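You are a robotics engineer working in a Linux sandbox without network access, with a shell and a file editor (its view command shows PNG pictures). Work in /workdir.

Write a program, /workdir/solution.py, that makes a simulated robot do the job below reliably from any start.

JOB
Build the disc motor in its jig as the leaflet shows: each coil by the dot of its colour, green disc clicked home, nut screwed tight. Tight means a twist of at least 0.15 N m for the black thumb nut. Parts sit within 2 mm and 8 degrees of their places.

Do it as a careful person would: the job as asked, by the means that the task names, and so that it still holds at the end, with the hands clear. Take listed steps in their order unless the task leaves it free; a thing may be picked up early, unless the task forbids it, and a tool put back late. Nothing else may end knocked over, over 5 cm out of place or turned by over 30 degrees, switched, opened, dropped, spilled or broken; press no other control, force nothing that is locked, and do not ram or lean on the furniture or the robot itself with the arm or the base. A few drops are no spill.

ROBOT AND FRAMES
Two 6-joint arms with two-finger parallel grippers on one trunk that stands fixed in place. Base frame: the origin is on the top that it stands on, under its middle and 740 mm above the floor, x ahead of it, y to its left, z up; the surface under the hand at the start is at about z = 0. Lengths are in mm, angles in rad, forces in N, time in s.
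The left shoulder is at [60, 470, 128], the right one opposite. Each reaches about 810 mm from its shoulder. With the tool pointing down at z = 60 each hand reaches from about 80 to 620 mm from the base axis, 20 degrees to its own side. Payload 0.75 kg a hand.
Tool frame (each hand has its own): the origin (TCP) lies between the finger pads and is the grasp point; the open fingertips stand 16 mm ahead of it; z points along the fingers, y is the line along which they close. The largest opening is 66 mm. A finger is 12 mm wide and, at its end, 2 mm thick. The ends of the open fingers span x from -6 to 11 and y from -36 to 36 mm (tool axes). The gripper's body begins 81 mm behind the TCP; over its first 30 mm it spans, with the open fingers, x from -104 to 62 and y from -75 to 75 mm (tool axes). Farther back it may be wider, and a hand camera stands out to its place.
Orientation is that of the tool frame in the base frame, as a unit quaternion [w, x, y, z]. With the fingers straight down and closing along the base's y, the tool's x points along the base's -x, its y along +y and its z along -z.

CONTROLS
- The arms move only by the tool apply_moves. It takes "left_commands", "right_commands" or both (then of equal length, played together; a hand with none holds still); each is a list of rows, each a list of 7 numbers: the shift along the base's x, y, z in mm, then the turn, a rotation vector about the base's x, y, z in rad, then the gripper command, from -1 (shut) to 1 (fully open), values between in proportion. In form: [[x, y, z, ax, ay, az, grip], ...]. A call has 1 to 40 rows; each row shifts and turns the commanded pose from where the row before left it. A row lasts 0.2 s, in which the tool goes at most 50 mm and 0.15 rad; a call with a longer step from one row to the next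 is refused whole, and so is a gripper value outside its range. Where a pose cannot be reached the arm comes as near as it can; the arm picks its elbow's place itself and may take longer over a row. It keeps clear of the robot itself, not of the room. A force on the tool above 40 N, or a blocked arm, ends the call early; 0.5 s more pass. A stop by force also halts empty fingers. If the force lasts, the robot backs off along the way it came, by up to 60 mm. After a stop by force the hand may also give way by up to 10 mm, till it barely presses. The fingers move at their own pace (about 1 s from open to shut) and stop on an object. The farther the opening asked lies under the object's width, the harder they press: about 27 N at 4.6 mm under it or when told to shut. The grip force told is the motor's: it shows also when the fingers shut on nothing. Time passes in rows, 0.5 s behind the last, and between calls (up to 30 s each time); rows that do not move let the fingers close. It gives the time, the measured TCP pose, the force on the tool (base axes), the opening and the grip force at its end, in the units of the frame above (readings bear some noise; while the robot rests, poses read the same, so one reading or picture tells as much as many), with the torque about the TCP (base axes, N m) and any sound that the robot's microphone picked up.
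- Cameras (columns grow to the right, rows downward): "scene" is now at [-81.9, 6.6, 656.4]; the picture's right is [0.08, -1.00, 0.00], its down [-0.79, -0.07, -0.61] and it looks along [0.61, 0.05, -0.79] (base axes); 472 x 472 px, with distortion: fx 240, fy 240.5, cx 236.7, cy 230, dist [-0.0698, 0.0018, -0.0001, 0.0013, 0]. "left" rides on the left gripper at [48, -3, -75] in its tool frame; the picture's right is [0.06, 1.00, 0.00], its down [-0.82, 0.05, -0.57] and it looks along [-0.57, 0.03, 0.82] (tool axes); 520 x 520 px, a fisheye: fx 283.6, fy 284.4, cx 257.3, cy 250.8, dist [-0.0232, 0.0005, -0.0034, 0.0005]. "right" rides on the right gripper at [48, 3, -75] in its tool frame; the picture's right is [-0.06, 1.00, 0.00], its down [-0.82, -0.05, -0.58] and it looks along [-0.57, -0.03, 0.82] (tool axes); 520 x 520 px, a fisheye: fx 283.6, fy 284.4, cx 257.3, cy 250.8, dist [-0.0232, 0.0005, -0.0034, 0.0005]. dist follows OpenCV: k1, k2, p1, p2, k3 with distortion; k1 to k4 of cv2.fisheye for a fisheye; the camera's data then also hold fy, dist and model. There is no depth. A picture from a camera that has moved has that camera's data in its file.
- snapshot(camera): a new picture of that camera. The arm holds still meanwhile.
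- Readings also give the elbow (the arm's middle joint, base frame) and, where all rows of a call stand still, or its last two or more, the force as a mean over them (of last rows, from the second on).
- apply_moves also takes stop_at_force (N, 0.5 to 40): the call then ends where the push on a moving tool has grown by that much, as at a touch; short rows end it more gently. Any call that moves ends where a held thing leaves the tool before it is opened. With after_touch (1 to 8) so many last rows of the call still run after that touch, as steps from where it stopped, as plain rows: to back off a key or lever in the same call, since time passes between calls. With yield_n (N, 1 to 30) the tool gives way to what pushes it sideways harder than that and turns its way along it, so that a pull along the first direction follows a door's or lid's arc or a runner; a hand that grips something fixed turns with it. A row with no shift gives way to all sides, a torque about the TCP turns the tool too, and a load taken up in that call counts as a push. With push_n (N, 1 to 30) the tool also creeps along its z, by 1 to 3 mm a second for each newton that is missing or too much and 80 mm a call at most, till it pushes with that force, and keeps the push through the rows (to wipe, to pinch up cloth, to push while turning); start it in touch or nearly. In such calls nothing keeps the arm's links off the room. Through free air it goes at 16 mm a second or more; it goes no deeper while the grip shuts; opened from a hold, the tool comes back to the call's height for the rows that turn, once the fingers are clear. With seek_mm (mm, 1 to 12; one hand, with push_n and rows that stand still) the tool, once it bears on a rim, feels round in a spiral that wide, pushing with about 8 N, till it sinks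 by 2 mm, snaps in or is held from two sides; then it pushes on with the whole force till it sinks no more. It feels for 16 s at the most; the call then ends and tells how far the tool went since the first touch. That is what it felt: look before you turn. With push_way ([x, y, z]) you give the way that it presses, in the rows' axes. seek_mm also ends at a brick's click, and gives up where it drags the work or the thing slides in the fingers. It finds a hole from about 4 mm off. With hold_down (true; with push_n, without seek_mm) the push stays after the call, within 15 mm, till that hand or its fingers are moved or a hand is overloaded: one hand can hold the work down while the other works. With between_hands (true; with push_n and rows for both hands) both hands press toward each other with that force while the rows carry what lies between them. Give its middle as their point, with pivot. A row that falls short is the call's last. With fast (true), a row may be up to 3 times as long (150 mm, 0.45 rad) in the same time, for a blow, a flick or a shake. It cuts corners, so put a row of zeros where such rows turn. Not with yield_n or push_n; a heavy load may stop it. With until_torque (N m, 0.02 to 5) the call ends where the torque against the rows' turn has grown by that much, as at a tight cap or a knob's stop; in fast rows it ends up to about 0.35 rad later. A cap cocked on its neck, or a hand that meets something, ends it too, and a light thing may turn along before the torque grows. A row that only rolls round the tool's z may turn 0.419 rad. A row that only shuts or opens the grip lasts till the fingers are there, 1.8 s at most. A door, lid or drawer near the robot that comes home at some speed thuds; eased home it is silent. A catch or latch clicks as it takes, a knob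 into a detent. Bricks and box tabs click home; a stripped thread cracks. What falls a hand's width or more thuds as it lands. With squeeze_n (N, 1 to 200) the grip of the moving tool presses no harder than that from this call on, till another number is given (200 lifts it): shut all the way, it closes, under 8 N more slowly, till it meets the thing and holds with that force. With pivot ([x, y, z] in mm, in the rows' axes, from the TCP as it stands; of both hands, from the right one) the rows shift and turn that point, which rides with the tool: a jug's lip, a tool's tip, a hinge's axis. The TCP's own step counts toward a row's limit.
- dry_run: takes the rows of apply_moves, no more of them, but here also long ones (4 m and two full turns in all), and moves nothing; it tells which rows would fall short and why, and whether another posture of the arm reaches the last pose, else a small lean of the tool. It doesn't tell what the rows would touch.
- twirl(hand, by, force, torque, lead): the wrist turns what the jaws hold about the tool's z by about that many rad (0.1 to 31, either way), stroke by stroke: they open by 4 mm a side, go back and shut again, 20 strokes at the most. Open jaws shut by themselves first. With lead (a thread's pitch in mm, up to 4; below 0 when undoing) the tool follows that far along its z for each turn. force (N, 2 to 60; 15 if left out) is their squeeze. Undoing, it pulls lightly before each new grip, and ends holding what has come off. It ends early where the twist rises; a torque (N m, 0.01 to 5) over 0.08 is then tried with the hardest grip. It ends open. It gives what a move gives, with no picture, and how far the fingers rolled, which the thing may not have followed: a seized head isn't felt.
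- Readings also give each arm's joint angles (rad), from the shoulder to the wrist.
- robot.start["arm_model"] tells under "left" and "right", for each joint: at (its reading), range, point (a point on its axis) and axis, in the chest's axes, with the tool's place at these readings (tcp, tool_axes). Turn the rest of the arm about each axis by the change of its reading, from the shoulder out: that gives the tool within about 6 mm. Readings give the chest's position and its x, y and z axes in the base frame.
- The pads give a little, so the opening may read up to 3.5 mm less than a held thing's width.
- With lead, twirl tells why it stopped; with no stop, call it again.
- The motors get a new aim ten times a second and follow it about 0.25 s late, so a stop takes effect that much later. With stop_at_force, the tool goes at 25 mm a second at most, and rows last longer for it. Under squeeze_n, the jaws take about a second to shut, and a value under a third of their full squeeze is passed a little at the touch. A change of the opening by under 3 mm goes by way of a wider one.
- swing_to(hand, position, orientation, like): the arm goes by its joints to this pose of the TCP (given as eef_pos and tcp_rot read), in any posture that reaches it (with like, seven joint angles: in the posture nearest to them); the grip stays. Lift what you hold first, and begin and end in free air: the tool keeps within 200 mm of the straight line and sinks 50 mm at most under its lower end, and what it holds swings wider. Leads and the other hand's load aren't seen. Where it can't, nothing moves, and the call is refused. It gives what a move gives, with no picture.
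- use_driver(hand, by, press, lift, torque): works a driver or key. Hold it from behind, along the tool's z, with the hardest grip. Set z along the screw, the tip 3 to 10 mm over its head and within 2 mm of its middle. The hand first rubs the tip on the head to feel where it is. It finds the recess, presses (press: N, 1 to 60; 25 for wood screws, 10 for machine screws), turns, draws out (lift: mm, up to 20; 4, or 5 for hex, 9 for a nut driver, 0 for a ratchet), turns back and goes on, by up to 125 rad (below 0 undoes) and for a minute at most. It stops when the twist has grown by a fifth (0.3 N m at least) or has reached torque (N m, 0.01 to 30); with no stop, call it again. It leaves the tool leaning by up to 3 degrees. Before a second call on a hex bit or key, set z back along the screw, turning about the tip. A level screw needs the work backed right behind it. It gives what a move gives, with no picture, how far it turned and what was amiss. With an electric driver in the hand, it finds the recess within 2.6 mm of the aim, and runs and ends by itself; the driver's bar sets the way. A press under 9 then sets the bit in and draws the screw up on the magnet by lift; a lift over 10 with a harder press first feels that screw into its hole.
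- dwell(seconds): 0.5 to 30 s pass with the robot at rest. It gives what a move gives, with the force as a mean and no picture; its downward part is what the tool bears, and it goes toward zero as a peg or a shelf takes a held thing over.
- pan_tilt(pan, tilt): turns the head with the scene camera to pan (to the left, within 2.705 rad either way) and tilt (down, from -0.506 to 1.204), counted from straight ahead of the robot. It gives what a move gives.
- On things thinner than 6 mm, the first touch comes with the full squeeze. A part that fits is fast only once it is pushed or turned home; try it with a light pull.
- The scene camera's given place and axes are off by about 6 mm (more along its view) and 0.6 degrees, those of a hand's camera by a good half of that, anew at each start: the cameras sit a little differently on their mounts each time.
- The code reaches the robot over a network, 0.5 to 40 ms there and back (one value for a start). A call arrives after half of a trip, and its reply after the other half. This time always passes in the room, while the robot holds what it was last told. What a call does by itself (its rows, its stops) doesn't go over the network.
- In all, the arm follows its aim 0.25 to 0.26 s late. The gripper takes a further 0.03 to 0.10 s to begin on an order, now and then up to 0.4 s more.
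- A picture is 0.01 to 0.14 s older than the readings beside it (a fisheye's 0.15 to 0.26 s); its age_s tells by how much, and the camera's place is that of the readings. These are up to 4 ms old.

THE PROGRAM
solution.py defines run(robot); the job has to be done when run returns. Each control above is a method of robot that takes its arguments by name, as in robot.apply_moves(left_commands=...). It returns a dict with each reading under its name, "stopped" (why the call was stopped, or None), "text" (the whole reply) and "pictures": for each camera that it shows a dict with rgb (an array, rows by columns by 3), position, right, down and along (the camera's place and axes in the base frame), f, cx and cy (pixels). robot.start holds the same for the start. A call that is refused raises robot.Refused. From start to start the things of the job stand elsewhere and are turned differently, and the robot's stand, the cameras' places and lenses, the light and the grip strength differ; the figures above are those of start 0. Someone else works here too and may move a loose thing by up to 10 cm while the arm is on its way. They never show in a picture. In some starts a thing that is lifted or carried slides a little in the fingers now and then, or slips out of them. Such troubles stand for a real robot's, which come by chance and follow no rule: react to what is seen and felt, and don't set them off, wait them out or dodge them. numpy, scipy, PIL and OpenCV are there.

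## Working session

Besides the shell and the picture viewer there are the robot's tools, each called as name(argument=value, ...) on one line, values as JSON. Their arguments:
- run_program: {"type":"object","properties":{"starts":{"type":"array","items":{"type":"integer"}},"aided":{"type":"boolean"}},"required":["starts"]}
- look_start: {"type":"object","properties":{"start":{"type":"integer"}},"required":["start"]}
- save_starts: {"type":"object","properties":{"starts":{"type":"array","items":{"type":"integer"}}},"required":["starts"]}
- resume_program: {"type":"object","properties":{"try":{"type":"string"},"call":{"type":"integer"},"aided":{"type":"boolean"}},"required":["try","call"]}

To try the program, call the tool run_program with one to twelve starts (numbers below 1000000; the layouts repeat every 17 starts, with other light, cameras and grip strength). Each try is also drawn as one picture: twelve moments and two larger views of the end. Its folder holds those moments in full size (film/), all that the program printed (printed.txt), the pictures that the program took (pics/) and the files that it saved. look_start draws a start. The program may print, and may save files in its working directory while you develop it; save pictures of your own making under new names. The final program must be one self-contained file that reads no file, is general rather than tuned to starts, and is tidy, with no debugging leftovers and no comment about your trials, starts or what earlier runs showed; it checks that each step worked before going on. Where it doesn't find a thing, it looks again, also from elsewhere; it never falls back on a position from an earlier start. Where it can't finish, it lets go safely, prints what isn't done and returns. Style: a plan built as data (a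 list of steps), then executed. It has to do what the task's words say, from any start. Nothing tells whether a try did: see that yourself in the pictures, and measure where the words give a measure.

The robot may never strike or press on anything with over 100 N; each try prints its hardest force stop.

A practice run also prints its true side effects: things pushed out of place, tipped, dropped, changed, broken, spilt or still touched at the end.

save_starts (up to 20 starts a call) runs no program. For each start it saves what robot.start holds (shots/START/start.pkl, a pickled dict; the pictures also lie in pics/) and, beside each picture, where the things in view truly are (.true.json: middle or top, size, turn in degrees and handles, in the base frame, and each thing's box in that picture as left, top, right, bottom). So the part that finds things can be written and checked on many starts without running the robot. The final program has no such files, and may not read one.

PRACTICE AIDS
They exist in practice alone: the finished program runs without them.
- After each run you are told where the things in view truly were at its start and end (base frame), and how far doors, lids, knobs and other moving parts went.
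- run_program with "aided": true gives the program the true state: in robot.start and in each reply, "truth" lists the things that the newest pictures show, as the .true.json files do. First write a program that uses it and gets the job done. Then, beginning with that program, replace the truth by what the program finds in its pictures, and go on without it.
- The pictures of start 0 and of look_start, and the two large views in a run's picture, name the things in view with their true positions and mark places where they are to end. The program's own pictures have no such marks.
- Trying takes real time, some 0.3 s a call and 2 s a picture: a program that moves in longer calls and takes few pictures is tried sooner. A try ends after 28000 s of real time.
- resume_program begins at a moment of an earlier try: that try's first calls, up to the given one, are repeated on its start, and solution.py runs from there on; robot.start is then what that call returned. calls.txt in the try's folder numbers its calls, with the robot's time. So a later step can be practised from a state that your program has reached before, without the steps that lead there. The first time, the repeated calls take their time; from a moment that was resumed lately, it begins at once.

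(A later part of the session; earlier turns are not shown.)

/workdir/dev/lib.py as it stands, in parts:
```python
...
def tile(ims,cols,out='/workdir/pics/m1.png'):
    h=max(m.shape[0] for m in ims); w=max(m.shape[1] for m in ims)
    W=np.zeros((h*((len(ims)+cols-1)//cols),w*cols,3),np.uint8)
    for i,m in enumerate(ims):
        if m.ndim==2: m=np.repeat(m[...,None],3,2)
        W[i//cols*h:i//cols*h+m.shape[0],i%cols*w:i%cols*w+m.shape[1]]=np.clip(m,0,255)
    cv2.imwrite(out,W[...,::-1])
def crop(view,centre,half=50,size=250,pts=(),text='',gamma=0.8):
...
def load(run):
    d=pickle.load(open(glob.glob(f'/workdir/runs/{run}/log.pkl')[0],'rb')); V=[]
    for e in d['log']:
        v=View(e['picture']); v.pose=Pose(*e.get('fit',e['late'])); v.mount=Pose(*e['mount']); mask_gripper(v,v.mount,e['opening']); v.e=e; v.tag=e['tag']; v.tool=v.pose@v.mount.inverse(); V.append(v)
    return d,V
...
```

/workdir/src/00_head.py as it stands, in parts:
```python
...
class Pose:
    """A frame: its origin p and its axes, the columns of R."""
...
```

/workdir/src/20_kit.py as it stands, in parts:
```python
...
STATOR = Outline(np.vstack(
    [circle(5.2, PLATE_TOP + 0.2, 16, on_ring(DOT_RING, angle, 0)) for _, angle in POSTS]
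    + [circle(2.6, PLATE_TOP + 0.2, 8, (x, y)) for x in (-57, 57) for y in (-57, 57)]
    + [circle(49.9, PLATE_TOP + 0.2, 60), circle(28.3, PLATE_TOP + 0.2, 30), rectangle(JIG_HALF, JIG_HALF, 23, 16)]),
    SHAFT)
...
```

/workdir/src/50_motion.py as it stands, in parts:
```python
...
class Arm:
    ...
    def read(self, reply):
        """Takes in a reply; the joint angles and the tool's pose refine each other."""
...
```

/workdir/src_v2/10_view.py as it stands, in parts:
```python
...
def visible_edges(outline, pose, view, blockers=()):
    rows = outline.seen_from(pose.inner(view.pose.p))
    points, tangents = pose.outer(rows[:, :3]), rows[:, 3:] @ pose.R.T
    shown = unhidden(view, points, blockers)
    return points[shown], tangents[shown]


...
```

View /workdir/pics/m1.png

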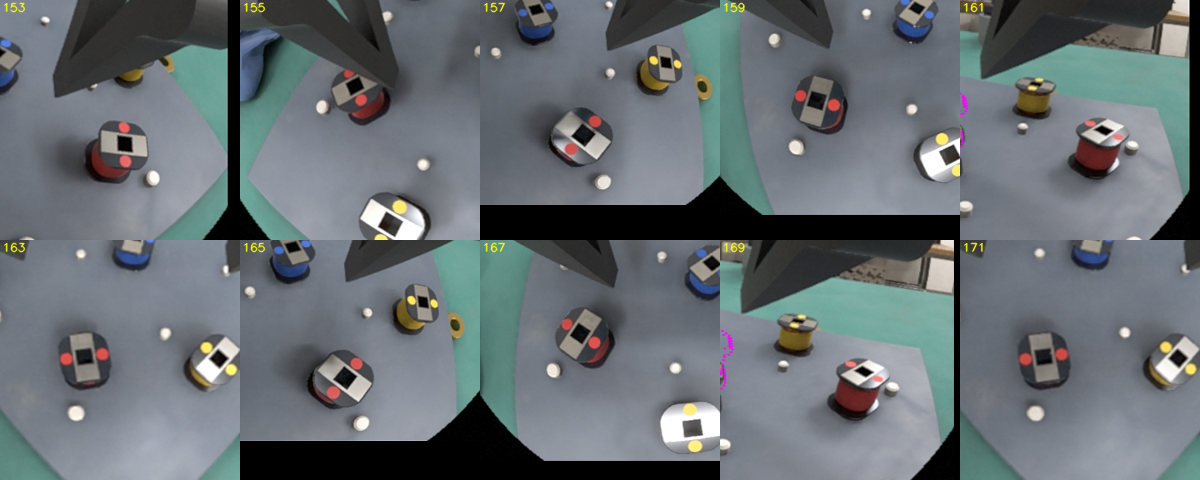

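```bash
cd /workdir && grep sight runs/029_start9/notes.txt | head -7; echo; grep sight runs/025_start9/notes.txt | head -3; cat > /tmp/p6.py <<'E'
exec(open('/workdir/dev/lib.py').read())
ims=[]
for run in ('029_start9','025_start9'):
    d,V=load(run)
    for v in V[4:8]:
        v.pose=Pose(*v.e.get('fit',v.e['pose'])); print(v.e['call'],v.e['side'],v.mount.p,'fit' in v.e)
        ims.append(crop(v,(260,230),170,300,[visible_edges(STATOR,Pose(),v)[0]],str(v.e['call'])))
tile(ims,4)
E
python /tmp/p6.py; grep -c "sight . False" runs/02[89]*/notes.txt | tr '\n' ' '
```

```text
  sight l False [ 0. -0.  0. -0. -0. -0.]
  sight l False [-0. -0. -0.  0. -0.  0.]
  sight l False [ 0. -0.  0. -0.  0. -0.]
  sight r True [ 2.6  0.7 -1.7 -1.7 -1.2 -1.6]
  sight r True [-0.6 -0.6 -0.5  0.1 -0.3 -0.1]
  sight r True [-0.2  0.2  0.2 -0.1 -0.1  0. ]
  sight r True [ 0.4  1.   0.1 -0.4  0.1  0.1]

  sight l True [-8.2 -6.1  4.5 -2.4  2.3  3.9]
  sight l True [ 3.1  6.4  0.4 -3.1  2.2 -0.6]
  sight l True [-0.7  0.8 -0.2 -0.3  0.8 -0.1]
11 left [ 48.   -3.  -74.7] False
12 left [ 52.13  -5.85 -79.61] False
14 left [ 52.13  -5.85 -79.61] False
16 left [ 52.13  -5.85 -79.61] False
11 left [ 48.   -3.  -74.7] False
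12 left [ 52.15  -5.88 -79.57] True
14 left [ 52.15  -5.88 -79.57] True
16 left [ 52.15  -5.88 -79.57] True
runs/028_start17/notes.txt:0 runs/028_start18/notes.txt:0 runs/028_start19/notes.txt:0 runs/028_start21/notes.txt:0 runs/028_start25/notes.txt:0 runs/028_start27/notes.txt:0 runs/028_start28/notes.txt:0 runs/028_start30/notes.txt:0 runs/028_start31/notes.txt:0 runs/028_start32/notes.txt:0 runs/028_start33/notes.txt:0 runs/028_start54/notes.txt:0 runs/029_start11/notes.txt:0 runs/029_start12/notes.txt:0 runs/029_start15/notes.txt:0 runs/029_start16/notes.txt:0 runs/029_start3/notes.txt:0 runs/029_start4/notes.txt:0 runs/029_start5/notes.txt:0 runs/029_start6/notes.txt:0 runs/029_start7/notes.txt:0 runs/029_start9/notes.txt:4 
```

View /workdir/pics/m1.png

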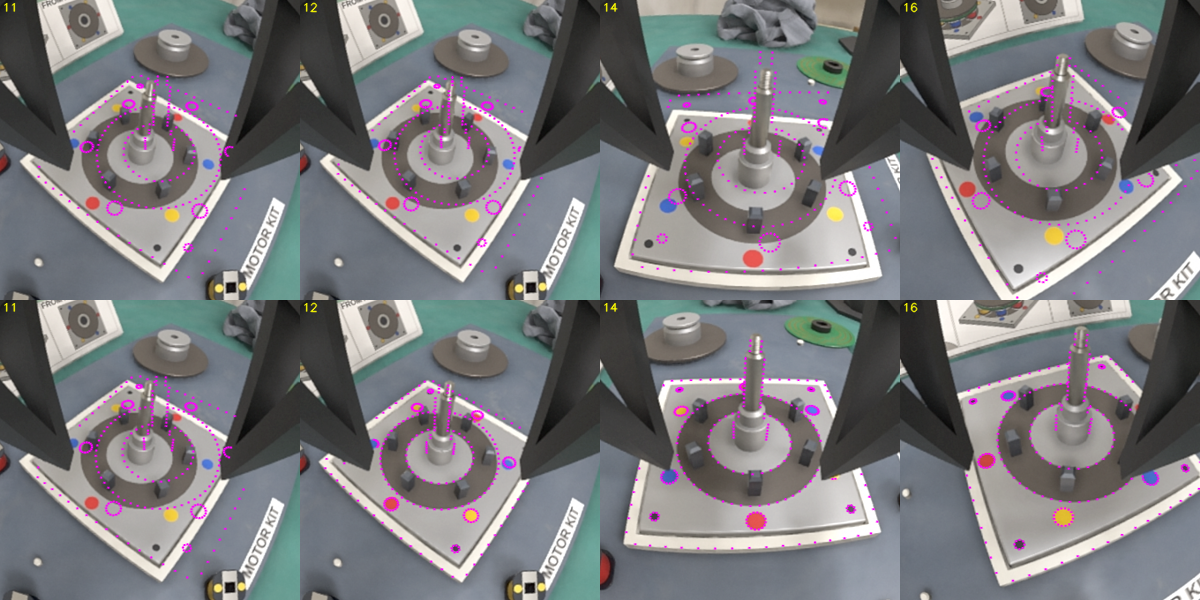

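```bash
cd /workdir && ls && wc -l src/*.py && cat src/00_head.py src/10_view.py src/20_kit.py
```

```text
dev
pics
runs
shots
solution.py
src
src_v1
src_v2
start0
  120 src/00_head.py
  255 src/10_view.py
  165 src/20_kit.py
  123 src/30_arm.py
   94 src/40_find.py
  190 src/50_motion.py
   88 src/60_room.py
  155 src/65_search.py
  185 src/70_plan.py
  178 src/80_bench.py
  289 src/90_fit.py
 1842 total
"""Builds the disc motor in its jig, in the order of the leaflet.

All work is done in the board's frame: the origin lies on the table under the shaft, x points to
the leaflet, y to the left and z up (mm, rad).  Each arm learns where its hand truly is by looking
at the stator.  Parts are found by fitting their outlines to pictures, where they lie and again in
the fingers.  A part that leans, lies on its side or on its back, or is out of reach of the arm
that can mount it, is first set down where that arm can take it properly.
"""
from contextlib import suppress
from dataclasses import dataclass
from functools import cached_property, lru_cache
from typing import Callable

import cv2
import numpy as np
from scipy import ndimage
from scipy.spatial.transform import Rotation

DEG = np.pi / 180
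UP = np.array([0.0, 0.0, 1.0])


class Setback(Exception):
    """An attempt went wrong; the step may be tried afresh."""


# ---------------------------------------------------------------- geometry

def rot_x(a):
    c, s = np.cos(a), np.sin(a)
    return np.array([[1, 0, 0], [0, c, -s], [0, s, c]])


def rot_y(a):
    c, s = np.cos(a), np.sin(a)
    return np.array([[c, 0, s], [0, 1, 0], [-s, 0, c]])


def rot_z(a):
    c, s = np.cos(a), np.sin(a)
    return np.array([[c, -s, 0], [s, c, 0], [0, 0, 1]])


def turn(vector):
    return cv2.Rodrigues(np.array(vector, float))[0]


def turn_vector(matrix):
    return Rotation.from_matrix(matrix).as_rotvec()


def norm(v):
    return np.linalg.norm(v, axis=-1)


def unit(v):
    v = np.asarray(v, float)
    return v / (norm(v)[..., None] + 1e-12)


def heading(v):
    return np.arctan2(v[1], v[0])


def wrap(angle, period=2 * np.pi):
    return (angle + period / 2) % period - period / 2


def evenly(count):
    return np.linspace(0, 2 * np.pi, count, endpoint=False)


def gap(aside, above):
    """The signed distance from a column, given those from its flank and from its top."""
    return np.hypot(np.maximum(aside, 0), np.maximum(above, 0)) + np.minimum(np.maximum(aside, above), 0)


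def column_distance(points, columns):
    """Each point's signed distance from the nearest of these upright cylinders (x, y, radius, top)."""
    return gap(norm(points[:, None, :2] - columns[:, :2]) - columns[:, 2], points[:, 2:] - columns[:, 3]).min(1)


class Pose:
    """A frame: its origin p and its axes, the columns of R."""

    def __init__(self, p=(0, 0, 0), R=np.eye(3)):
        self.p, self.R = np.array(p, float), R

    def __matmul__(self, other):
        return Pose(self.p + self.R @ other.p, self.R @ other.R)

    def inverse(self):
        return Pose(-self.p @ self.R, self.R.T)

    def outer(self, points):
        return np.asarray(points, float) @ self.R.T + self.p

    def inner(self, points):
        return (np.asarray(points, float) - self.p) @ self.R

    def shifted(self, shift):
        return Pose(self.p + shift, self.R)

    def raised(self, height):
        return self.shifted(height * UP)

    def nudged(self, step):
        """Shifted by step[:3] and turned by step[3:] about its own origin, in outer axes."""
        return Pose(self.p + step[:3], turn(step[3:]) @ self.R)

    def minus(self, other):
        return np.r_[self.p - other.p, turn_vector(self.R @ other.R.T)]

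    @property
    def axis(self):
        return self.R[:, 2]

    @property
    def tilt(self):
        return np.arccos(np.clip(self.R[2, 2], -1, 1))
# ---------------------------------------------------------------- pictures

def sample(image, pixels):
    """The image's values at sub-pixel places (an array of any shape that ends in 2)."""
    flat = np.asarray(pixels, np.float32).reshape(-1, 2)
    grid = np.zeros((len(flat) // 256 + 1, 256, 2), np.float32)
    grid.reshape(-1, 2)[:len(flat)] = flat
    values = cv2.remap(image, grid, None, cv2.INTER_LINEAR)
    values = values.reshape(-1, *image.shape[2:])[:len(flat)]
    return values.reshape(np.shape(pixels)[:-1] + image.shape[2:])


def opponent(rgb, haze=15):
    """Log brightness, red against green, and yellow against blue; the haze calms dark pixels."""
    r, g, b = np.moveaxis(np.log(np.asarray(rgb, np.float32) + haze), -1, 0)
    return np.stack([(r + g + b) / 3, r - g, (r + g) / 2 - b], -1)


def ground_grid(xs, ys, z):
    x, y = np.meshgrid(xs, ys, indexing="ij")
    return np.stack([x, y, np.full(x.shape, float(z))], -1)


class View:
    """A picture with its lens and the camera's pose."""

    def __init__(self, picture):
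        self.rgb = np.asarray(picture["rgb"], np.float32)
        u, _, v = np.linalg.svd(np.array([picture[k] for k in ("right", "down", "along")]).T)
        self.pose = Pose(picture["position"], u @ v)
        self.focal = np.array([picture["f"], picture.get("fy", picture["f"])])
        self.centre = np.array([picture["cx"], picture["cy"]])
        self.dist = np.array(picture.get("dist", np.zeros(5)), float)
        self.fisheye = picture.get("model") == "fisheye"
        self.open = np.zeros(self.rgb.shape[:2], np.float32)
        self.open[3:-3, 3:-3] = 1
        if self.fisheye:
            rows, cols = np.indices(self.open.shape)
            self.open[np.hypot(cols - self.centre[0], rows - self.centre[1]) > 1.02 * self.focal[0]] = 0

    def lens(self, points):
        """Pixels of points given in the camera's axes."""
        x, y, z = np.moveaxis(points, -1, 0)
        k = self.dist
        if self.fisheye:
            r = np.hypot(x, y) + 1e-9
            t = np.arctan2(r, z)
            s = t * t
            scale = t * (1 + s * (k[0] + s * (k[1] + s * (k[2] + s * k[3])))) / r
            flat = x * scale, y * scale
        else:
            z = np.maximum(z, 0.5 * np.hypot(x, y))
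            x, y = x / z, y / z
            s = x * x + y * y
            scale = 1 + s * (k[0] + s * (k[1] + s * k[4]))
            flat = (x * scale + 2 * k[2] * x * y + k[3] * (s + 2 * x * x),
                    y * scale + 2 * k[3] * x * y + k[2] * (s + 2 * y * y))
        return np.stack(flat, -1) * self.focal + self.centre

    def project(self, points):
        return self.lens(self.pose.inner(points))

    def shows(self, points):
        return sample(self.open, self.project(points)) > 0.99

    def colours(self, points):
        return sample(self.rgb, self.project(points))

    def motion(self, points):
        """How the points' pixels move for a millimetre along each axis."""
        return (self.project(points + 0.01 * np.eye(3)[:, None]) - self.project(points)) / 0.01

    def across(self, points, tangents):
        """Pixels of edge points, and the unit normals of their edges in the picture."""
        pixels = self.project(points)
        along = unit(self.project(points + 0.05 * tangents) - pixels)
        return pixels, along[..., ::-1] * [1, -1]

    @cached_property
    def smooth(self):
        return cv2.GaussianBlur(self.rgb, (0, 0), 0.6)

    @cached_property
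    def edge_field(self):
        """For each pixel the cosine and sine of twice its gradient's angle, scaled by the edge's clarity."""
        image = cv2.GaussianBlur(self.rgb, (0, 0), 1.0)
        x, y = (cv2.Sobel(image, -1, *order) / 8 for order in ((1, 0), (0, 1)))
        xx, yy, xy = (x * x).mean(-1), (y * y).mean(-1), (x * y).mean(-1)
        return np.dstack([xx - yy, 2 * xy]) / (xx + yy + (1.5 + 0.04 * image.mean(-1)) ** 2)[..., None]

    def nearest_edges(self, pixels, normals, reach):
        """How far along each normal the likeliest edge lies (pixels), and how clear it is (0 to 1)."""
        steps = np.arange(-np.ceil(reach) - 1.5, np.ceil(reach) + 1.6, 0.5)
        profile = sample(self.smooth, pixels[:, None] + steps[:, None] * normals[:, None])
        change = profile[:, 3:] - profile[:, :-3]
        grey = change.mean(-1)
        strength = np.hypot(grey, 1.5 * norm(change - grey[..., None]))
        places = (steps[3:] + steps[:-3])[1:-1] / 2
        before, middle, after = strength[:, :-2], strength[:, 1:-1], strength[:, 2:]
        floor = 2 + 0.03 * profile.mean((1, 2))
        clear = middle ** 2 / (middle ** 2 + floor[:, None] ** 2)
        merit = (middle >= before) * (middle > after) * clear * middle ** 0.25 * np.exp(-0.5 * (places / reach) ** 2)
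        best = np.arange(len(pixels)), merit.argmax(1)
        bend = np.minimum(before[best] + after[best] - 2 * middle[best], -1e-6)
        offset = places[best[1]] + np.clip(0.25 * (before[best] - after[best]) / bend, -0.25, 0.25)
        return offset, clear[best] * (merit[best] > 0)


# ---------------------------------------------------------------- outlines and their fitting

def circle(radius, z, count, centre=(0, 0)):
    """Edge samples, one to a row: the point, then the tangent."""
    a = (np.arange(count) + 0.5) * 2 * np.pi / count
    c, s = np.cos(a), np.sin(a)
    return np.c_[centre[0] + radius * c, centre[1] + radius * s, np.full(count, z), -s, c, np.zeros(count)]


def line(start, end, count):
    start, end = np.array(start, float), np.array(end, float)
    share = (np.arange(count)[:, None] + 0.75) / (count + 0.5)
    return np.c_[start + share * (end - start), np.tile(unit(end - start), (count, 1))]


def rectangle(half_x, half_y, z, count):
    corners = [(half_x * i, half_y * j, z) for i, j in ((1, 1), (-1, 1), (-1, -1), (1, -1), (1, 1))]
    return np.vstack([line(a, b, count) for a, b in zip(corners, corners[1:])])


def rounded(half_x, half_y, radius, z):
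    """A rectangle with round corners."""
    corners = circle(radius, z, 24)
    corners[:, :2] += np.sign(corners[:, :2]) * [half_x - radius, half_y - radius]
    sides = rectangle(half_x, half_y, z, 11)
    return np.vstack([corners, sides[(np.abs(sides[:, :2]) < [half_x - radius, half_y - radius]).any(1)]])


def covered_share(points, eye, cylinders, grow=-0.15):
    """What share of each point's way to the eye lies behind cylinders (radius, bottom, top) about the z axis."""
    way = eye - points
    a = (way[:, :2] ** 2).sum(1) + 1e-9
    b = (points[:, :2] * way[:, :2]).sum(1)
    c = (points[:, :2] ** 2).sum(1)
    rise = np.where(np.abs(way[:, 2]) < 1e-6, 1e-6, way[:, 2])
    share = np.zeros(len(points))
    for radius, bottom, top in cylinders:
        root = np.sqrt(np.maximum(b * b - a * (c - (radius + grow) ** 2), 0))
        t0, t1 = (bottom - grow - points[:, 2]) / rise, (top + grow - points[:, 2]) / rise
        enter = np.maximum(np.maximum((-b - root) / a, np.minimum(t0, t1)), 0)
        leave = np.minimum(np.minimum((-b + root) / a, np.maximum(t0, t1)), 1)
        share = np.maximum(share, leave * (enter < leave))
    return share


@dataclass
class Outline:
    """Edges of a thing, and the coaxial cylinders that hide them and add flanks of their own."""
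    edges: np.ndarray
    cylinders: tuple = ()

    def seen_from(self, eye):
        rows = [self.edges]
        distance = np.hypot(eye[0], eye[1])
        for radius, bottom, top in self.cylinders:
            count = int((top - bottom) * distance / norm(eye) / 1.8)
            if count and distance > 1.05 * radius:
                for side in (1, -1):
                    foot = rot_z(heading(eye) + side * np.arccos(radius / distance))[:, 0] * radius
                    rows.append(line(foot + bottom * UP, foot + top * UP, count))
        rows = np.vstack(rows)
        return rows[covered_share(rows[:, :3], eye, self.cylinders) == 0]


def unhidden(view, points, blockers):
    """Which points the view shows past the fingers, the board's edge and the blockers, each (pose, cylinders)."""
    way = view.pose.p - points
    depth = BOARD_TOP - points[:, 2]
    sunk = (depth > 2) & (outside_box(points, BOARD_HALF) > -3)
    shown = view.shows(points) & ~(sunk & (outside_box(points + way * np.c_[depth / way[:, 2]], BOARD_HALF) < 1))
    for pose, cylinders in blockers:
        shown &= covered_share(pose.inner(points), pose.inner(view.pose.p), cylinders, 0.7) == 0
    return shown


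def visible_edges(outline, pose, view, blockers=()):
    rows = outline.seen_from(pose.inner(view.pose.p))
    points, tangents = pose.outer(rows[:, :3]), rows[:, 3:] @ pose.R.T
    shown = unhidden(view, points, blockers)
    return points[shown], tangents[shown]


def best_shift(outline, pose, view, shifts, blockers=()):
    """The best of these shifts of a pose, by how well the outline then lies along edges: (score, pose)."""
    points, tangents = visible_edges(outline, pose, view, blockers)
    if len(points) < 12:
        return 0.0, pose
    pixels, normals = view.across(points, tangents)
    x, y = normals.T
    field = sample(view.edge_field, pixels + np.tensordot(shifts, view.motion(points), 1))
    scores = np.tensordot(field, np.c_[x * x - y * y, 2 * x * y]) / len(points)
    return float(scores.max()), pose.shifted(shifts[scores.argmax()])


def edge_agreement(outline, pose, view, blockers):
    """How well the outline lies along edges, in the direction in which it does so least."""
    pixels, normals = view.across(*visible_edges(outline, pose, view, blockers))
    x, y = normals.T
    agreement = (sample(view.edge_field, pixels) * np.c_[x * x - y * y, 2 * x * y]).sum(1)
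    weights = (normals @ circle(1, 0, 16)[:8, :2].T) ** 2
    return (agreement @ weights / (weights.sum(0) + 1)).min()


@dataclass
class Fit:
    pose: Pose
    support: float
    count: int
    information: np.ndarray

    @property
    def evidence(self):
        return self.count * (self.support - 0.35)


def stiffness(spread, axes=np.eye(3)):
    """The weight matrix of a pose known within `spread` (three shifts, three turns) along these axes."""
    both = np.kron(np.eye(2), axes)
    return both @ np.diag(np.array(spread, float) ** -2) @ both.T


def fit_outline(outline, guess, views, prior, reaches=(4, 3, 2, 1.2, 1.2), blockers=(), start=None):
    """Moves the outline onto the pictures' edges; `prior` ties it to the guess."""
    pose = start or guess
    fit = Fit(pose, 0.0, 0, np.zeros((6, 6)))
    for reach in reaches:
        slopes, offsets, clarity = [], [], []
        for view in views:
            points, tangents = visible_edges(outline, pose, view, blockers)
            pixels, normals = view.across(points, tangents)
            offset, clear = view.nearest_edges(pixels, normals, reach)
            slope = (view.motion(points) * normals).sum(-1).T
            slopes.append(np.c_[slope, np.cross(points - pose.p, slope)])
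            offsets.append(offset)
            clarity.append(clear)
        slopes, offsets, clarity = np.vstack(slopes), np.concatenate(offsets), np.concatenate(clarity)
        if len(offsets) < 12:
            return Fit(pose, 0.0, len(offsets), fit.information)
        step, drift = np.zeros(6), pose.minus(guess)
        for width in (reach, 0.6 * reach, 0.4 * reach, 0.3 * reach):
            weights = clarity / (1 + ((offsets - slopes @ step) / width) ** 2) ** 2 / (0.4 * reach) ** 2
            information = slopes.T @ (weights[:, None] * slopes)
            step = np.linalg.solve(information + prior, slopes.T @ (weights * offsets) - prior @ drift)
        pose = pose.nudged(step)
        support = np.mean(clarity * np.exp(-0.5 * ((offsets - slopes @ step) / 0.7) ** 2))
        fit = Fit(pose, float(support), len(offsets), information)
    return fit
# ---------------------------------------------------------------- the kit

BOARD_HALF = np.array([140.0, 275.0])
BOARD_TOP = 15.0
LABEL = np.array([-127.0, 0.0, BOARD_TOP])
LABEL_HALF = np.array([7.0, 45.0])
JIG_HALF = 74.0
PLATE_TOP = 25.0
SHAFT_TOP = 101.0
POST_TOP = 43.0
POST_RING = 40.0
DOT_RING = 59.2
POSTS = [(colour, (60 * i - 90) * DEG) for i, colour in enumerate(2 * ("red", "yellow", "blue"))]
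SHAFT = ((11.0, PLATE_TOP, 43.5), (7.9, 43.5, 52.5), (4.9, 52.5, 89.5), (2.8, 89.5, 100.0))


def on_ring(radius, angle, z):
    return np.array([radius * np.cos(angle), radius * np.sin(angle), z])


STATOR = Outline(np.vstack(
    [circle(5.2, PLATE_TOP + 0.2, 16, on_ring(DOT_RING, angle, 0)) for _, angle in POSTS]
    + [circle(2.6, PLATE_TOP + 0.2, 8, (x, y)) for x in (-57, 57) for y in (-57, 57)]
    + [circle(49.9, PLATE_TOP + 0.2, 60), circle(28.3, PLATE_TOP + 0.2, 30), rectangle(JIG_HALF, JIG_HALF, 23, 16)]),
    SHAFT)


def outside_box(points, half):
    return (np.abs(points[..., :2]) - half).max(-1)


def floor_height(points):
    points = np.asarray(points)
    return np.select([outside_box(points, JIG_HALF) < 0, outside_box(points, BOARD_HALF) < 0], [PLATE_TOP, BOARD_TOP])


@dataclass
class Paint:
    """A colour as it differs from the board's, how widely it varies, and which points of a part bear it."""
    colour: tuple
    spread: tuple
    covers: Callable

    def match(self, colours):
        return np.clip(3.5 - 3 * norm((colours - np.float32(self.colour)) / np.float32(self.spread)), 0, 1)


@dataclass(eq=False)
class Kind:
    """A sort of part.  Its frame lies in the middle of its underside, with z along its axis."""
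    name: str
    outline: Outline
    paint: Paint
    grip_width: float
    grip_levels: tuple
    keyed: bool = False
    reversible: bool = False

    @cached_property
    def radius(self):
        return max(radius for radius, _, _ in self.outline.cylinders)

    @property
    def small(self):
        return self.radius < 20

    @cached_property
    def middle(self):
        return (self.outline.cylinders[0][1] + self.outline.cylinders[-1][2]) / 2 * UP

    @cached_property
    def skin(self):
        return np.vstack([circle(radius, z, 8 + int(radius / 3))[:, :3]
                          for radius, *levels in self.outline.cylinders for z in levels])

    def lowest(self, pose):
        return pose.outer(self.skin)[:, 2].min()

    def width_in(self, hold):
        """Its width between the fingers, which hold it by its flanks or by its faces."""
        return self.grip_width if abs(hold.axis[1]) < 0.7 else np.ptp(self.grip_levels)


def rings(count, *circles):
    return np.vstack([circle(radius, z, count, *centre) for radius, z, *centre in circles])


def outside(radius):
    return lambda x, y, z: np.hypot(x, y) > radius


def turned_outline(cylinders, more):
    rims = [circle(radius, z, int(8 * radius ** 0.6)) for radius, *levels in cylinders for z in levels]
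    return Outline(np.vstack([*rims, more]), cylinders)


def coil(name, colour, spread):
    edges = [rounded(13, 12, 9, 18.2), rounded(13, 12, 9, 0.5), circle(10.8, 4, 30), rectangle(11.9, 5.33, 19, 8),
             rectangle(4, 4, 19, 4), rectangle(4, 4, 0, 4), rings(10, (2.8, 19.1, (0, 8.6)), (2.8, 19.1, (0, -8.6)))]
    outline = Outline(np.vstack(edges), ((12, 0, 1.5), (10.8, 1.5, 17.3), (12, 17.3, 18.8)))
    paint = Paint(colour, spread, lambda x, y, z: (abs(z - 9.5) < 5.5) | (z > 18) & (np.hypot(x, abs(y) - 8.6) < 2.8))
    return Kind(name, outline, paint, 26, (0, 19), keyed=True)


COILS = {"red": coil("red coil", (-0.4, 1.1, 0.68), (2, 0.7, 0.6)),
         "yellow": coil("yellow coil", (0, 0.24, 1.4), (2, 0.35, 0.75)),
         "blue": coil("blue coil", (-0.4, -0.35, -0.73), (2, 0.38, 0.48))}
DISC = Kind("green disc",
            turned_outline(((52.5, 0, 3.7), (15, 3.7, 12.8)),
                           rings(24, (8.5, 12.8), *((radius, 3.7) for radius in (29, 31, 37, 39, 45, 47)))),
            Paint((-0.2, -0.35, 0.35), (1.2, 0.55, 0.25), outside(15.5)), 30, (3.7, 13))
BEARING = Kind("bearing", turned_outline(((12.75, 0.2, 8.7),), rings(20, (5.25, 8.7), (5.25, 0.2))),
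               Paint((0.2, 0.09, 0.14), (0.9, 0.07, 0.1), outside(5.3)), 26, (0, 9), reversible=True)
ROTOR = Kind("rotor", turned_outline(((52.6, 0, 8), (22, 8, 33.7)), circle(5.3, 33.7, 20)),
             Paint((-0.2, 0.16, 0.26), (0.9, 0.07, 0.09), outside(22.5)), 44, (16, 34))
COLLAR = Kind("collar", turned_outline(((10.9, 0.3, 8.7),), rings(20, (5.3, 8.7), (5.3, 0.3))),
              Paint((-0.1, 0.18, 0.8), (1.5, 0.32, 0.36), outside(4)), 22, (0, 9), reversible=True)
NUT = Kind("nut", turned_outline(((13, 0.5, 13.1),), circle(2.9, 0.5, 24)),
           Paint((-0.8, 0.085, 0.12), (0.7, 0.07, 0.09), lambda x, y, z: (z > 1) | (np.hypot(x, y) > 2.9)),
           28, (0, 13))
KINDS = (DISC, ROTOR, COLLAR, *COILS.values(), BEARING, NUT)


# ---------------------------------------------------------------- the plan

@dataclass
class Step:
    """One part to mount.

    It goes over a post or the shaft, whose top is the mouth.  From the `guided` height above its
    seat downward it can no longer miss its way.
    """
    kind: Kind
    seat: Pose
    mouth: float
    guided: float
    fastening: str = "rest"

    @property
    def entry(self):
        return self.mouth - self.seat.p[2]

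    def offset(self, pose):
        return pose.outer(self.kind.middle) - self.seat.outer(self.kind.middle)

    def seats(self, pose):
        return norm(self.offset(pose)) < 4.5 and pose.tilt < 8 * DEG

    def guides(self, pose):
        """Whether a part in this pose is on its way in; one that may be fast already gets the benefit of the doubt."""
        x, y, z = self.offset(pose)
        if self.fastening == "rest":
            return np.hypot(x, y) < 4 and z < self.guided + 1 and pose.tilt < 8 * DEG
        return np.hypot(x, y) < 7 and z < self.guided + 3


PLAN = [
    *(Step(COILS[colour], Pose(on_ring(POST_RING, angle, PLATE_TOP), rot_z(angle)), POST_TOP, 14)
      for colour, angle in POSTS),
    Step(DISC, Pose(44.2 * UP), SHAFT_TOP, 4, "click"),
    Step(BEARING, Pose(57.2 * UP), SHAFT_TOP, 12),
    Step(ROTOR, Pose(48.2 * UP), SHAFT_TOP, 8),
    Step(COLLAR, Pose(82.2 * UP), SHAFT_TOP, 4),
    Step(NUT, Pose(91.2 * UP), SHAFT_TOP, 7.2, "screw"),
]
```

```bash
cd /workdir && cat src/30_arm.py src/40_find.py
```

```text
# ---------------------------------------------------------------- an arm's build

UPPER_ARM = np.array([59.55, 0.0, 300.0])
FOREARM = 300.0
FOREARM_RADIUS = 40.0
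HAND = 199.75
JOINT_LOW = np.array([-2.9, -1.2, 0.62, -2.0, 0.3, -2.9])
JOINT_HIGH = np.array([2.9, 1.15, 2.75, 2.0, 2.1, 2.9])
DOWN = np.diag([-1.0, 1.0, -1.0])
FULL_OPENING = 66.0
TIP = 16.0
PAD_X = 2.7
FINGER_EDGES = (((-13.56, 2, -31.7), (-1.7, 0, 15.85), 24), ((-1.7, 0, 15.85), (7.25, 0, 15.8), 10),
                ((8.2, 2, 15.8), (16.8, 16.5, -23.7), 20))
GRIPPER_BODY = np.array([(x, y, z) for z in (-81, -125) for x in (-40, 10, 62) for y in (-75, -25, 25, 75)]
                        + [(x, y, z) for z in (-95, -165) for x in (-110, -75) for y in (-35, 0, 35)]
                        + [(x, y, -200) for x in (-35, 35) for y in (-35, 35)], float)


def chain(q):
    """Joint axes, points on them, and the tool's pose, seen from the shoulder."""
    axes, points = [], []
    pose = Pose()
    links = ((2, 0 * UP), (1, UPPER_ARM), (1, FOREARM * UP), (2, 0 * UP), (1, 0 * UP), (2, HAND * UP))
    for angle, (axis, link) in zip(q, links):
        axes.append(pose.R[:, axis])
        points.append(pose.p)
        R = pose.R @ (rot_z if axis == 2 else rot_y)(angle)
        pose = Pose(pose.p + R @ link, R)
    return np.array(axes), np.array(points), pose


def forward(q):
    return chain(q)[2]


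def jacobian(q, point=(0, 0, 0)):
    """How a point that rides on the tool shifts and turns with the joints."""
    axes, points, tool = chain(q)
    return np.c_[np.cross(axes, tool.outer(point) - points), axes].T


def inverse(tool):
    """Joint angles for a tool pose; a pose out of reach leaves the elbow just beyond its range."""
    wrist = tool.p - HAND * tool.axis
    upper, crook = norm(UPPER_ARM), np.arctan2(UPPER_ARM[0], UPPER_ARM[2])
    bend = np.arccos(np.clip((wrist @ wrist - upper ** 2 - FOREARM ** 2) / (2 * upper * FOREARM), -1, 1))
    bend = max(bend, JOINT_LOW[2] - crook - 1e-6)
    lean = np.arctan2(norm(wrist[:2]), wrist[2]) - np.arctan2(FOREARM * np.sin(bend), upper + FOREARM * np.cos(bend))
    rest = (rot_z(heading(wrist)) @ rot_y(lean + bend)).T @ tool.R
    return np.array([heading(wrist), lean - crook, bend + crook, np.arctan2(rest[1, 2], rest[0, 2]),
                     np.arccos(np.clip(rest[2, 2], -1, 1)), np.arctan2(rest[2, 1], -rest[2, 0])])


def in_range(q):
    return bool(np.all((q > JOINT_LOW) & (q < JOINT_HIGH)))


def weight_torques(q):
    """What the arm's own weight asks of each joint, in N m."""
    axes, points, tool = chain(q)
    masses = ((1, 0.8, 0.7 * points[2]), (2, 0.75, 0.4 * points[2] + 0.6 * points[3]),
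              (5, 0.8, tool.outer([-10, 0, -110])))
    return sum((np.arange(6) <= last) * (axes * np.cross(centre - points, -0.00981 * mass * UP)).sum(1)
               for last, mass, centre in masses)


def finger_section(z):
    """A finger's span along the tool's x, and its thickness, at this place along the tool's z."""
    back = TIP - z
    return -1.9 - min(0.25 * back, 19), 7.3 + min(0.24 * back, 19), 2.2 + min(0.36 * back, 24)


def finger_points(opening, levels):
    """Points on both fingers' skin, as an array by finger."""
    one = np.array([(x, opening / 2 + y, z) for z in levels for low, high, thick in [finger_section(z)]
                    for x in (low, (low + high) / 2, high) for y in (0, thick)])
    return np.array([one, one * [1, -1, 1]])


def finger_outline(opening):
    shift = np.array([0, opening / 2, 0])
    return Outline(np.vstack([line((a + shift) * [1, side, 1], (b + shift) * [1, side, 1], count)
                              for side in (1, -1) for a, b, count in FINGER_EDGES]))


class Calibration:
    """Where the tool truly is for given joint readings, learnt from sightings of the stator.

    The unknowns: the shoulder's place, each joint's zero, its give under the arm's weight, and the
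    tool's seat on the wrist.
    """
    SPREAD = np.array([12, 12, 1.5, 0.04, 0.004, 0.004, 0.04, 0.04, 0.04, 1e-4, 0.001, 0.002, 0.015, 0.015, 0.03,
                       0.8, 0.8, 0.8, 0.008, 0.008, 0.008])
    SCATTER = np.diag([0.5, 0.5, 0.7, 0.002, 0.002, 0.002]) ** 2

    def __init__(self, shoulder):
        self.shoulder = shoulder
        self.values = np.zeros(len(self.SPREAD))
        self.sightings = []

    def tool(self, q, values=None):
        v = self.values if values is None else values
        return self.shoulder.shifted(v[:3]) @ forward(q + v[3:9] + v[9:15] * weight_torques(q)) @ Pose().nudged(v[15:])

    def joints(self, tool, exact=True):
        v = self.values
        q = inverse(self.shoulder.shifted(v[:3]).inverse() @ tool @ Pose().nudged(v[15:]).inverse()) - v[3:9]
        return q - v[9:15] * weight_torques(q) if exact else q

    def learn(self, q, tool, covariance):
        expected = self.tool(q)
        slopes = np.array([self.tool(q, self.values + 0.01 * step).minus(expected) / 0.01
                           for step in np.diag(self.SPREAD)]).T
        misfit = tool.minus(expected) + slopes @ (self.values / self.SPREAD)
        self.sightings.append((slopes, misfit, np.linalg.inv(covariance + self.SCATTER)))
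        trust = np.ones(len(self.sightings))
        for _ in range(3):
            rows = [(s, m, t * w) for t, (s, m, w) in zip(trust, self.sightings)]
            scaled = np.linalg.solve(np.eye(len(self.SPREAD)) + sum(s.T @ w @ s for s, _, w in rows),
                                     sum(s.T @ w @ m for s, m, w in rows))
            trust = [1 / (1 + (m - s @ scaled) @ w @ (m - s @ scaled) / 25) for s, m, w in self.sightings]
        self.values = scaled * self.SPREAD
# ---------------------------------------------------------------- finding the stator and the fingers

def stator_template(step, yaw):
    """The stator in its jig as seen from above."""
    span = np.arange(-84, 84.1, step)
    points = ground_grid(span, span, 0) @ rot_z(yaw)
    square, radius = np.abs(points).max(-1), norm(points)
    rgb = np.empty(points.shape)
    rgb[:] = (95, 100, 110)
    rgb[square < JIG_HALF] = (235, 235, 230)
    rgb[square < 67] = (175, 170, 165)
    rgb[(radius > 28) & (radius < 50)] = (105, 95, 85)
    paints = {"red": (215, 55, 55), "yellow": (240, 205, 60), "blue": (60, 100, 205)}
    for colour, angle in POSTS:
        rgb[norm(points - on_ring(DOT_RING, angle, 0)) < 5.2] = paints[colour]
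    return rgb


def match_stator(view, centre, reach, step, yaws):
    """The stator's rough pose in the view's frame, and how well it matches (up to 1)."""
    def features(rgb):
        return cv2.GaussianBlur(opponent(rgb) * np.float32([1, 1.5, 1.5]), (0, 0), 0.8)

    span = step * np.arange(-round(reach / step), round(reach / step) + 1)
    wide = np.arange(span[0] - 84, span[-1] + 84.1, step)
    points = ground_grid(centre[0] + wide, centre[1] + wide, PLATE_TOP)
    image = features(np.where(view.shows(points)[..., None], view.colours(points), 140))
    found = []
    for yaw in yaws:
        scores = cv2.matchTemplate(image, features(stator_template(step, yaw)), cv2.TM_CCOEFF_NORMED)
        i, j = np.unravel_index(scores.argmax(), scores.shape)
        found.append((Pose((centre[0] + span[i], centre[1] + span[j], 0), rot_z(yaw)), scores[i, j]))
    return max(found, key=lambda match: match[1])


def find_fingers(views, opening):
    """The fingers' true pose in the nominal tool frame, from views whose pose is the nominal mount."""
    outline = finger_outline(opening)
    shifts = np.stack(np.meshgrid(*3 * [np.arange(-9, 9.1, 0.9)]), -1).reshape(-1, 1, 3)
    pixels, normals = views[0].across(outline.edges[::2, :3] + shifts, outline.edges[::2, 3:])
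    score = 0
    for view in views:
        image = opponent(view.smooth)
        contrast = norm(sample(image, pixels + 1.8 * normals) - sample(image, pixels - 1.8 * normals))
        score += np.minimum(contrast, 0.4).mean(1)
    return fit_outline(outline, Pose(shifts[score.argmax(), 0]), views, stiffness(3 * [5] + 3 * [0.003]))


def mask_gripper(view, mount, opening):
    """Marks the part of a hand camera's picture that the gripper fills."""
    for finger in finger_points(opening, np.linspace(TIP, -74, 19)):
        pixels = view.lens(mount.inner(finger)).reshape(-1, 6, 2)
        for near, far in zip(pixels, pixels[1:]):
            hull = cv2.convexHull(np.round(np.vstack([near, far])).astype(np.int32))
            cv2.fillConvexPoly(view.open, hull, 0)
            cv2.polylines(view.open, [hull], True, 0, 4)
    view.open[int(view.centre[1] + 0.65 * view.focal[1]):] = 0


# ---------------------------------------------------------------- finding parts

def shift_grid(first, second, reach, step):
    span = np.arange(-reach, reach + step / 2, step)
    return (span[:, None, None] * first + span[:, None] * second).reshape(-1, 3)


def fit_part(kind, guess, view, prior, reaches, blockers):
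    if not kind.keyed:
        prior[3:, 3:] += 1e6 * np.outer(guess.axis, guess.axis)
    return fit_outline(kind.outline, guess, [view], prior, reaches, blockers)


def fit_lying(kind, guess, view, blockers):
    """Fits a part that rests about so; unless it lies flat, its lean is free."""
    flat = norm(guess.axis[:2]) < 3 * DEG and kind.small
    prior = stiffness([5, 5, 1, 0.01, 0.01, 0.12] if flat else [5, 5, 1.5, 0.06, 0.06, 0.12])
    return fit_part(kind, guess, view, prior, (3, 2, 2, 1.2, 1.2), blockers)


def fit_held(kind, tool, hold, view):
    """Fits a part between the fingers; it is taken to have swung only if that explains clearly more edges."""
    def fit(guess, spread):
        return fit_part(kind, guess, view, stiffness(spread, tool.R), (5, 4, 3, 2, 1.5, 1.5), blockers)

    def swung_by(angle):
        return centred.nudged(np.r_[0, 0, 0, angle * tool.R[:, 1]]) @ middle.inverse()

    middle = Pose(np.mean(kind.grip_levels) * UP)
    centred = tool @ Pose((hold @ middle).p * [1, 0, 1], hold.R)
    shifts, blockers = shift_grid(tool.R[:, 0], tool.axis, 7, 0.7), [(Pose(), SHAFT)]
    guesses = [best_shift(kind.outline, swung_by(angle * DEG), view, shifts, blockers) for angle in range(-30, 31, 6)]
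    steady = fit(swung_by(0), [3, 1, 1.5, 0.005, 0.01, 0.04])
    swung = max((fit(guess, [3, 1, 2, 0.03, 0.1, 0.06]) for _, guess in guesses), key=lambda fit: fit.evidence)
    return swung if swung.evidence > steady.evidence + 8 else steady
```

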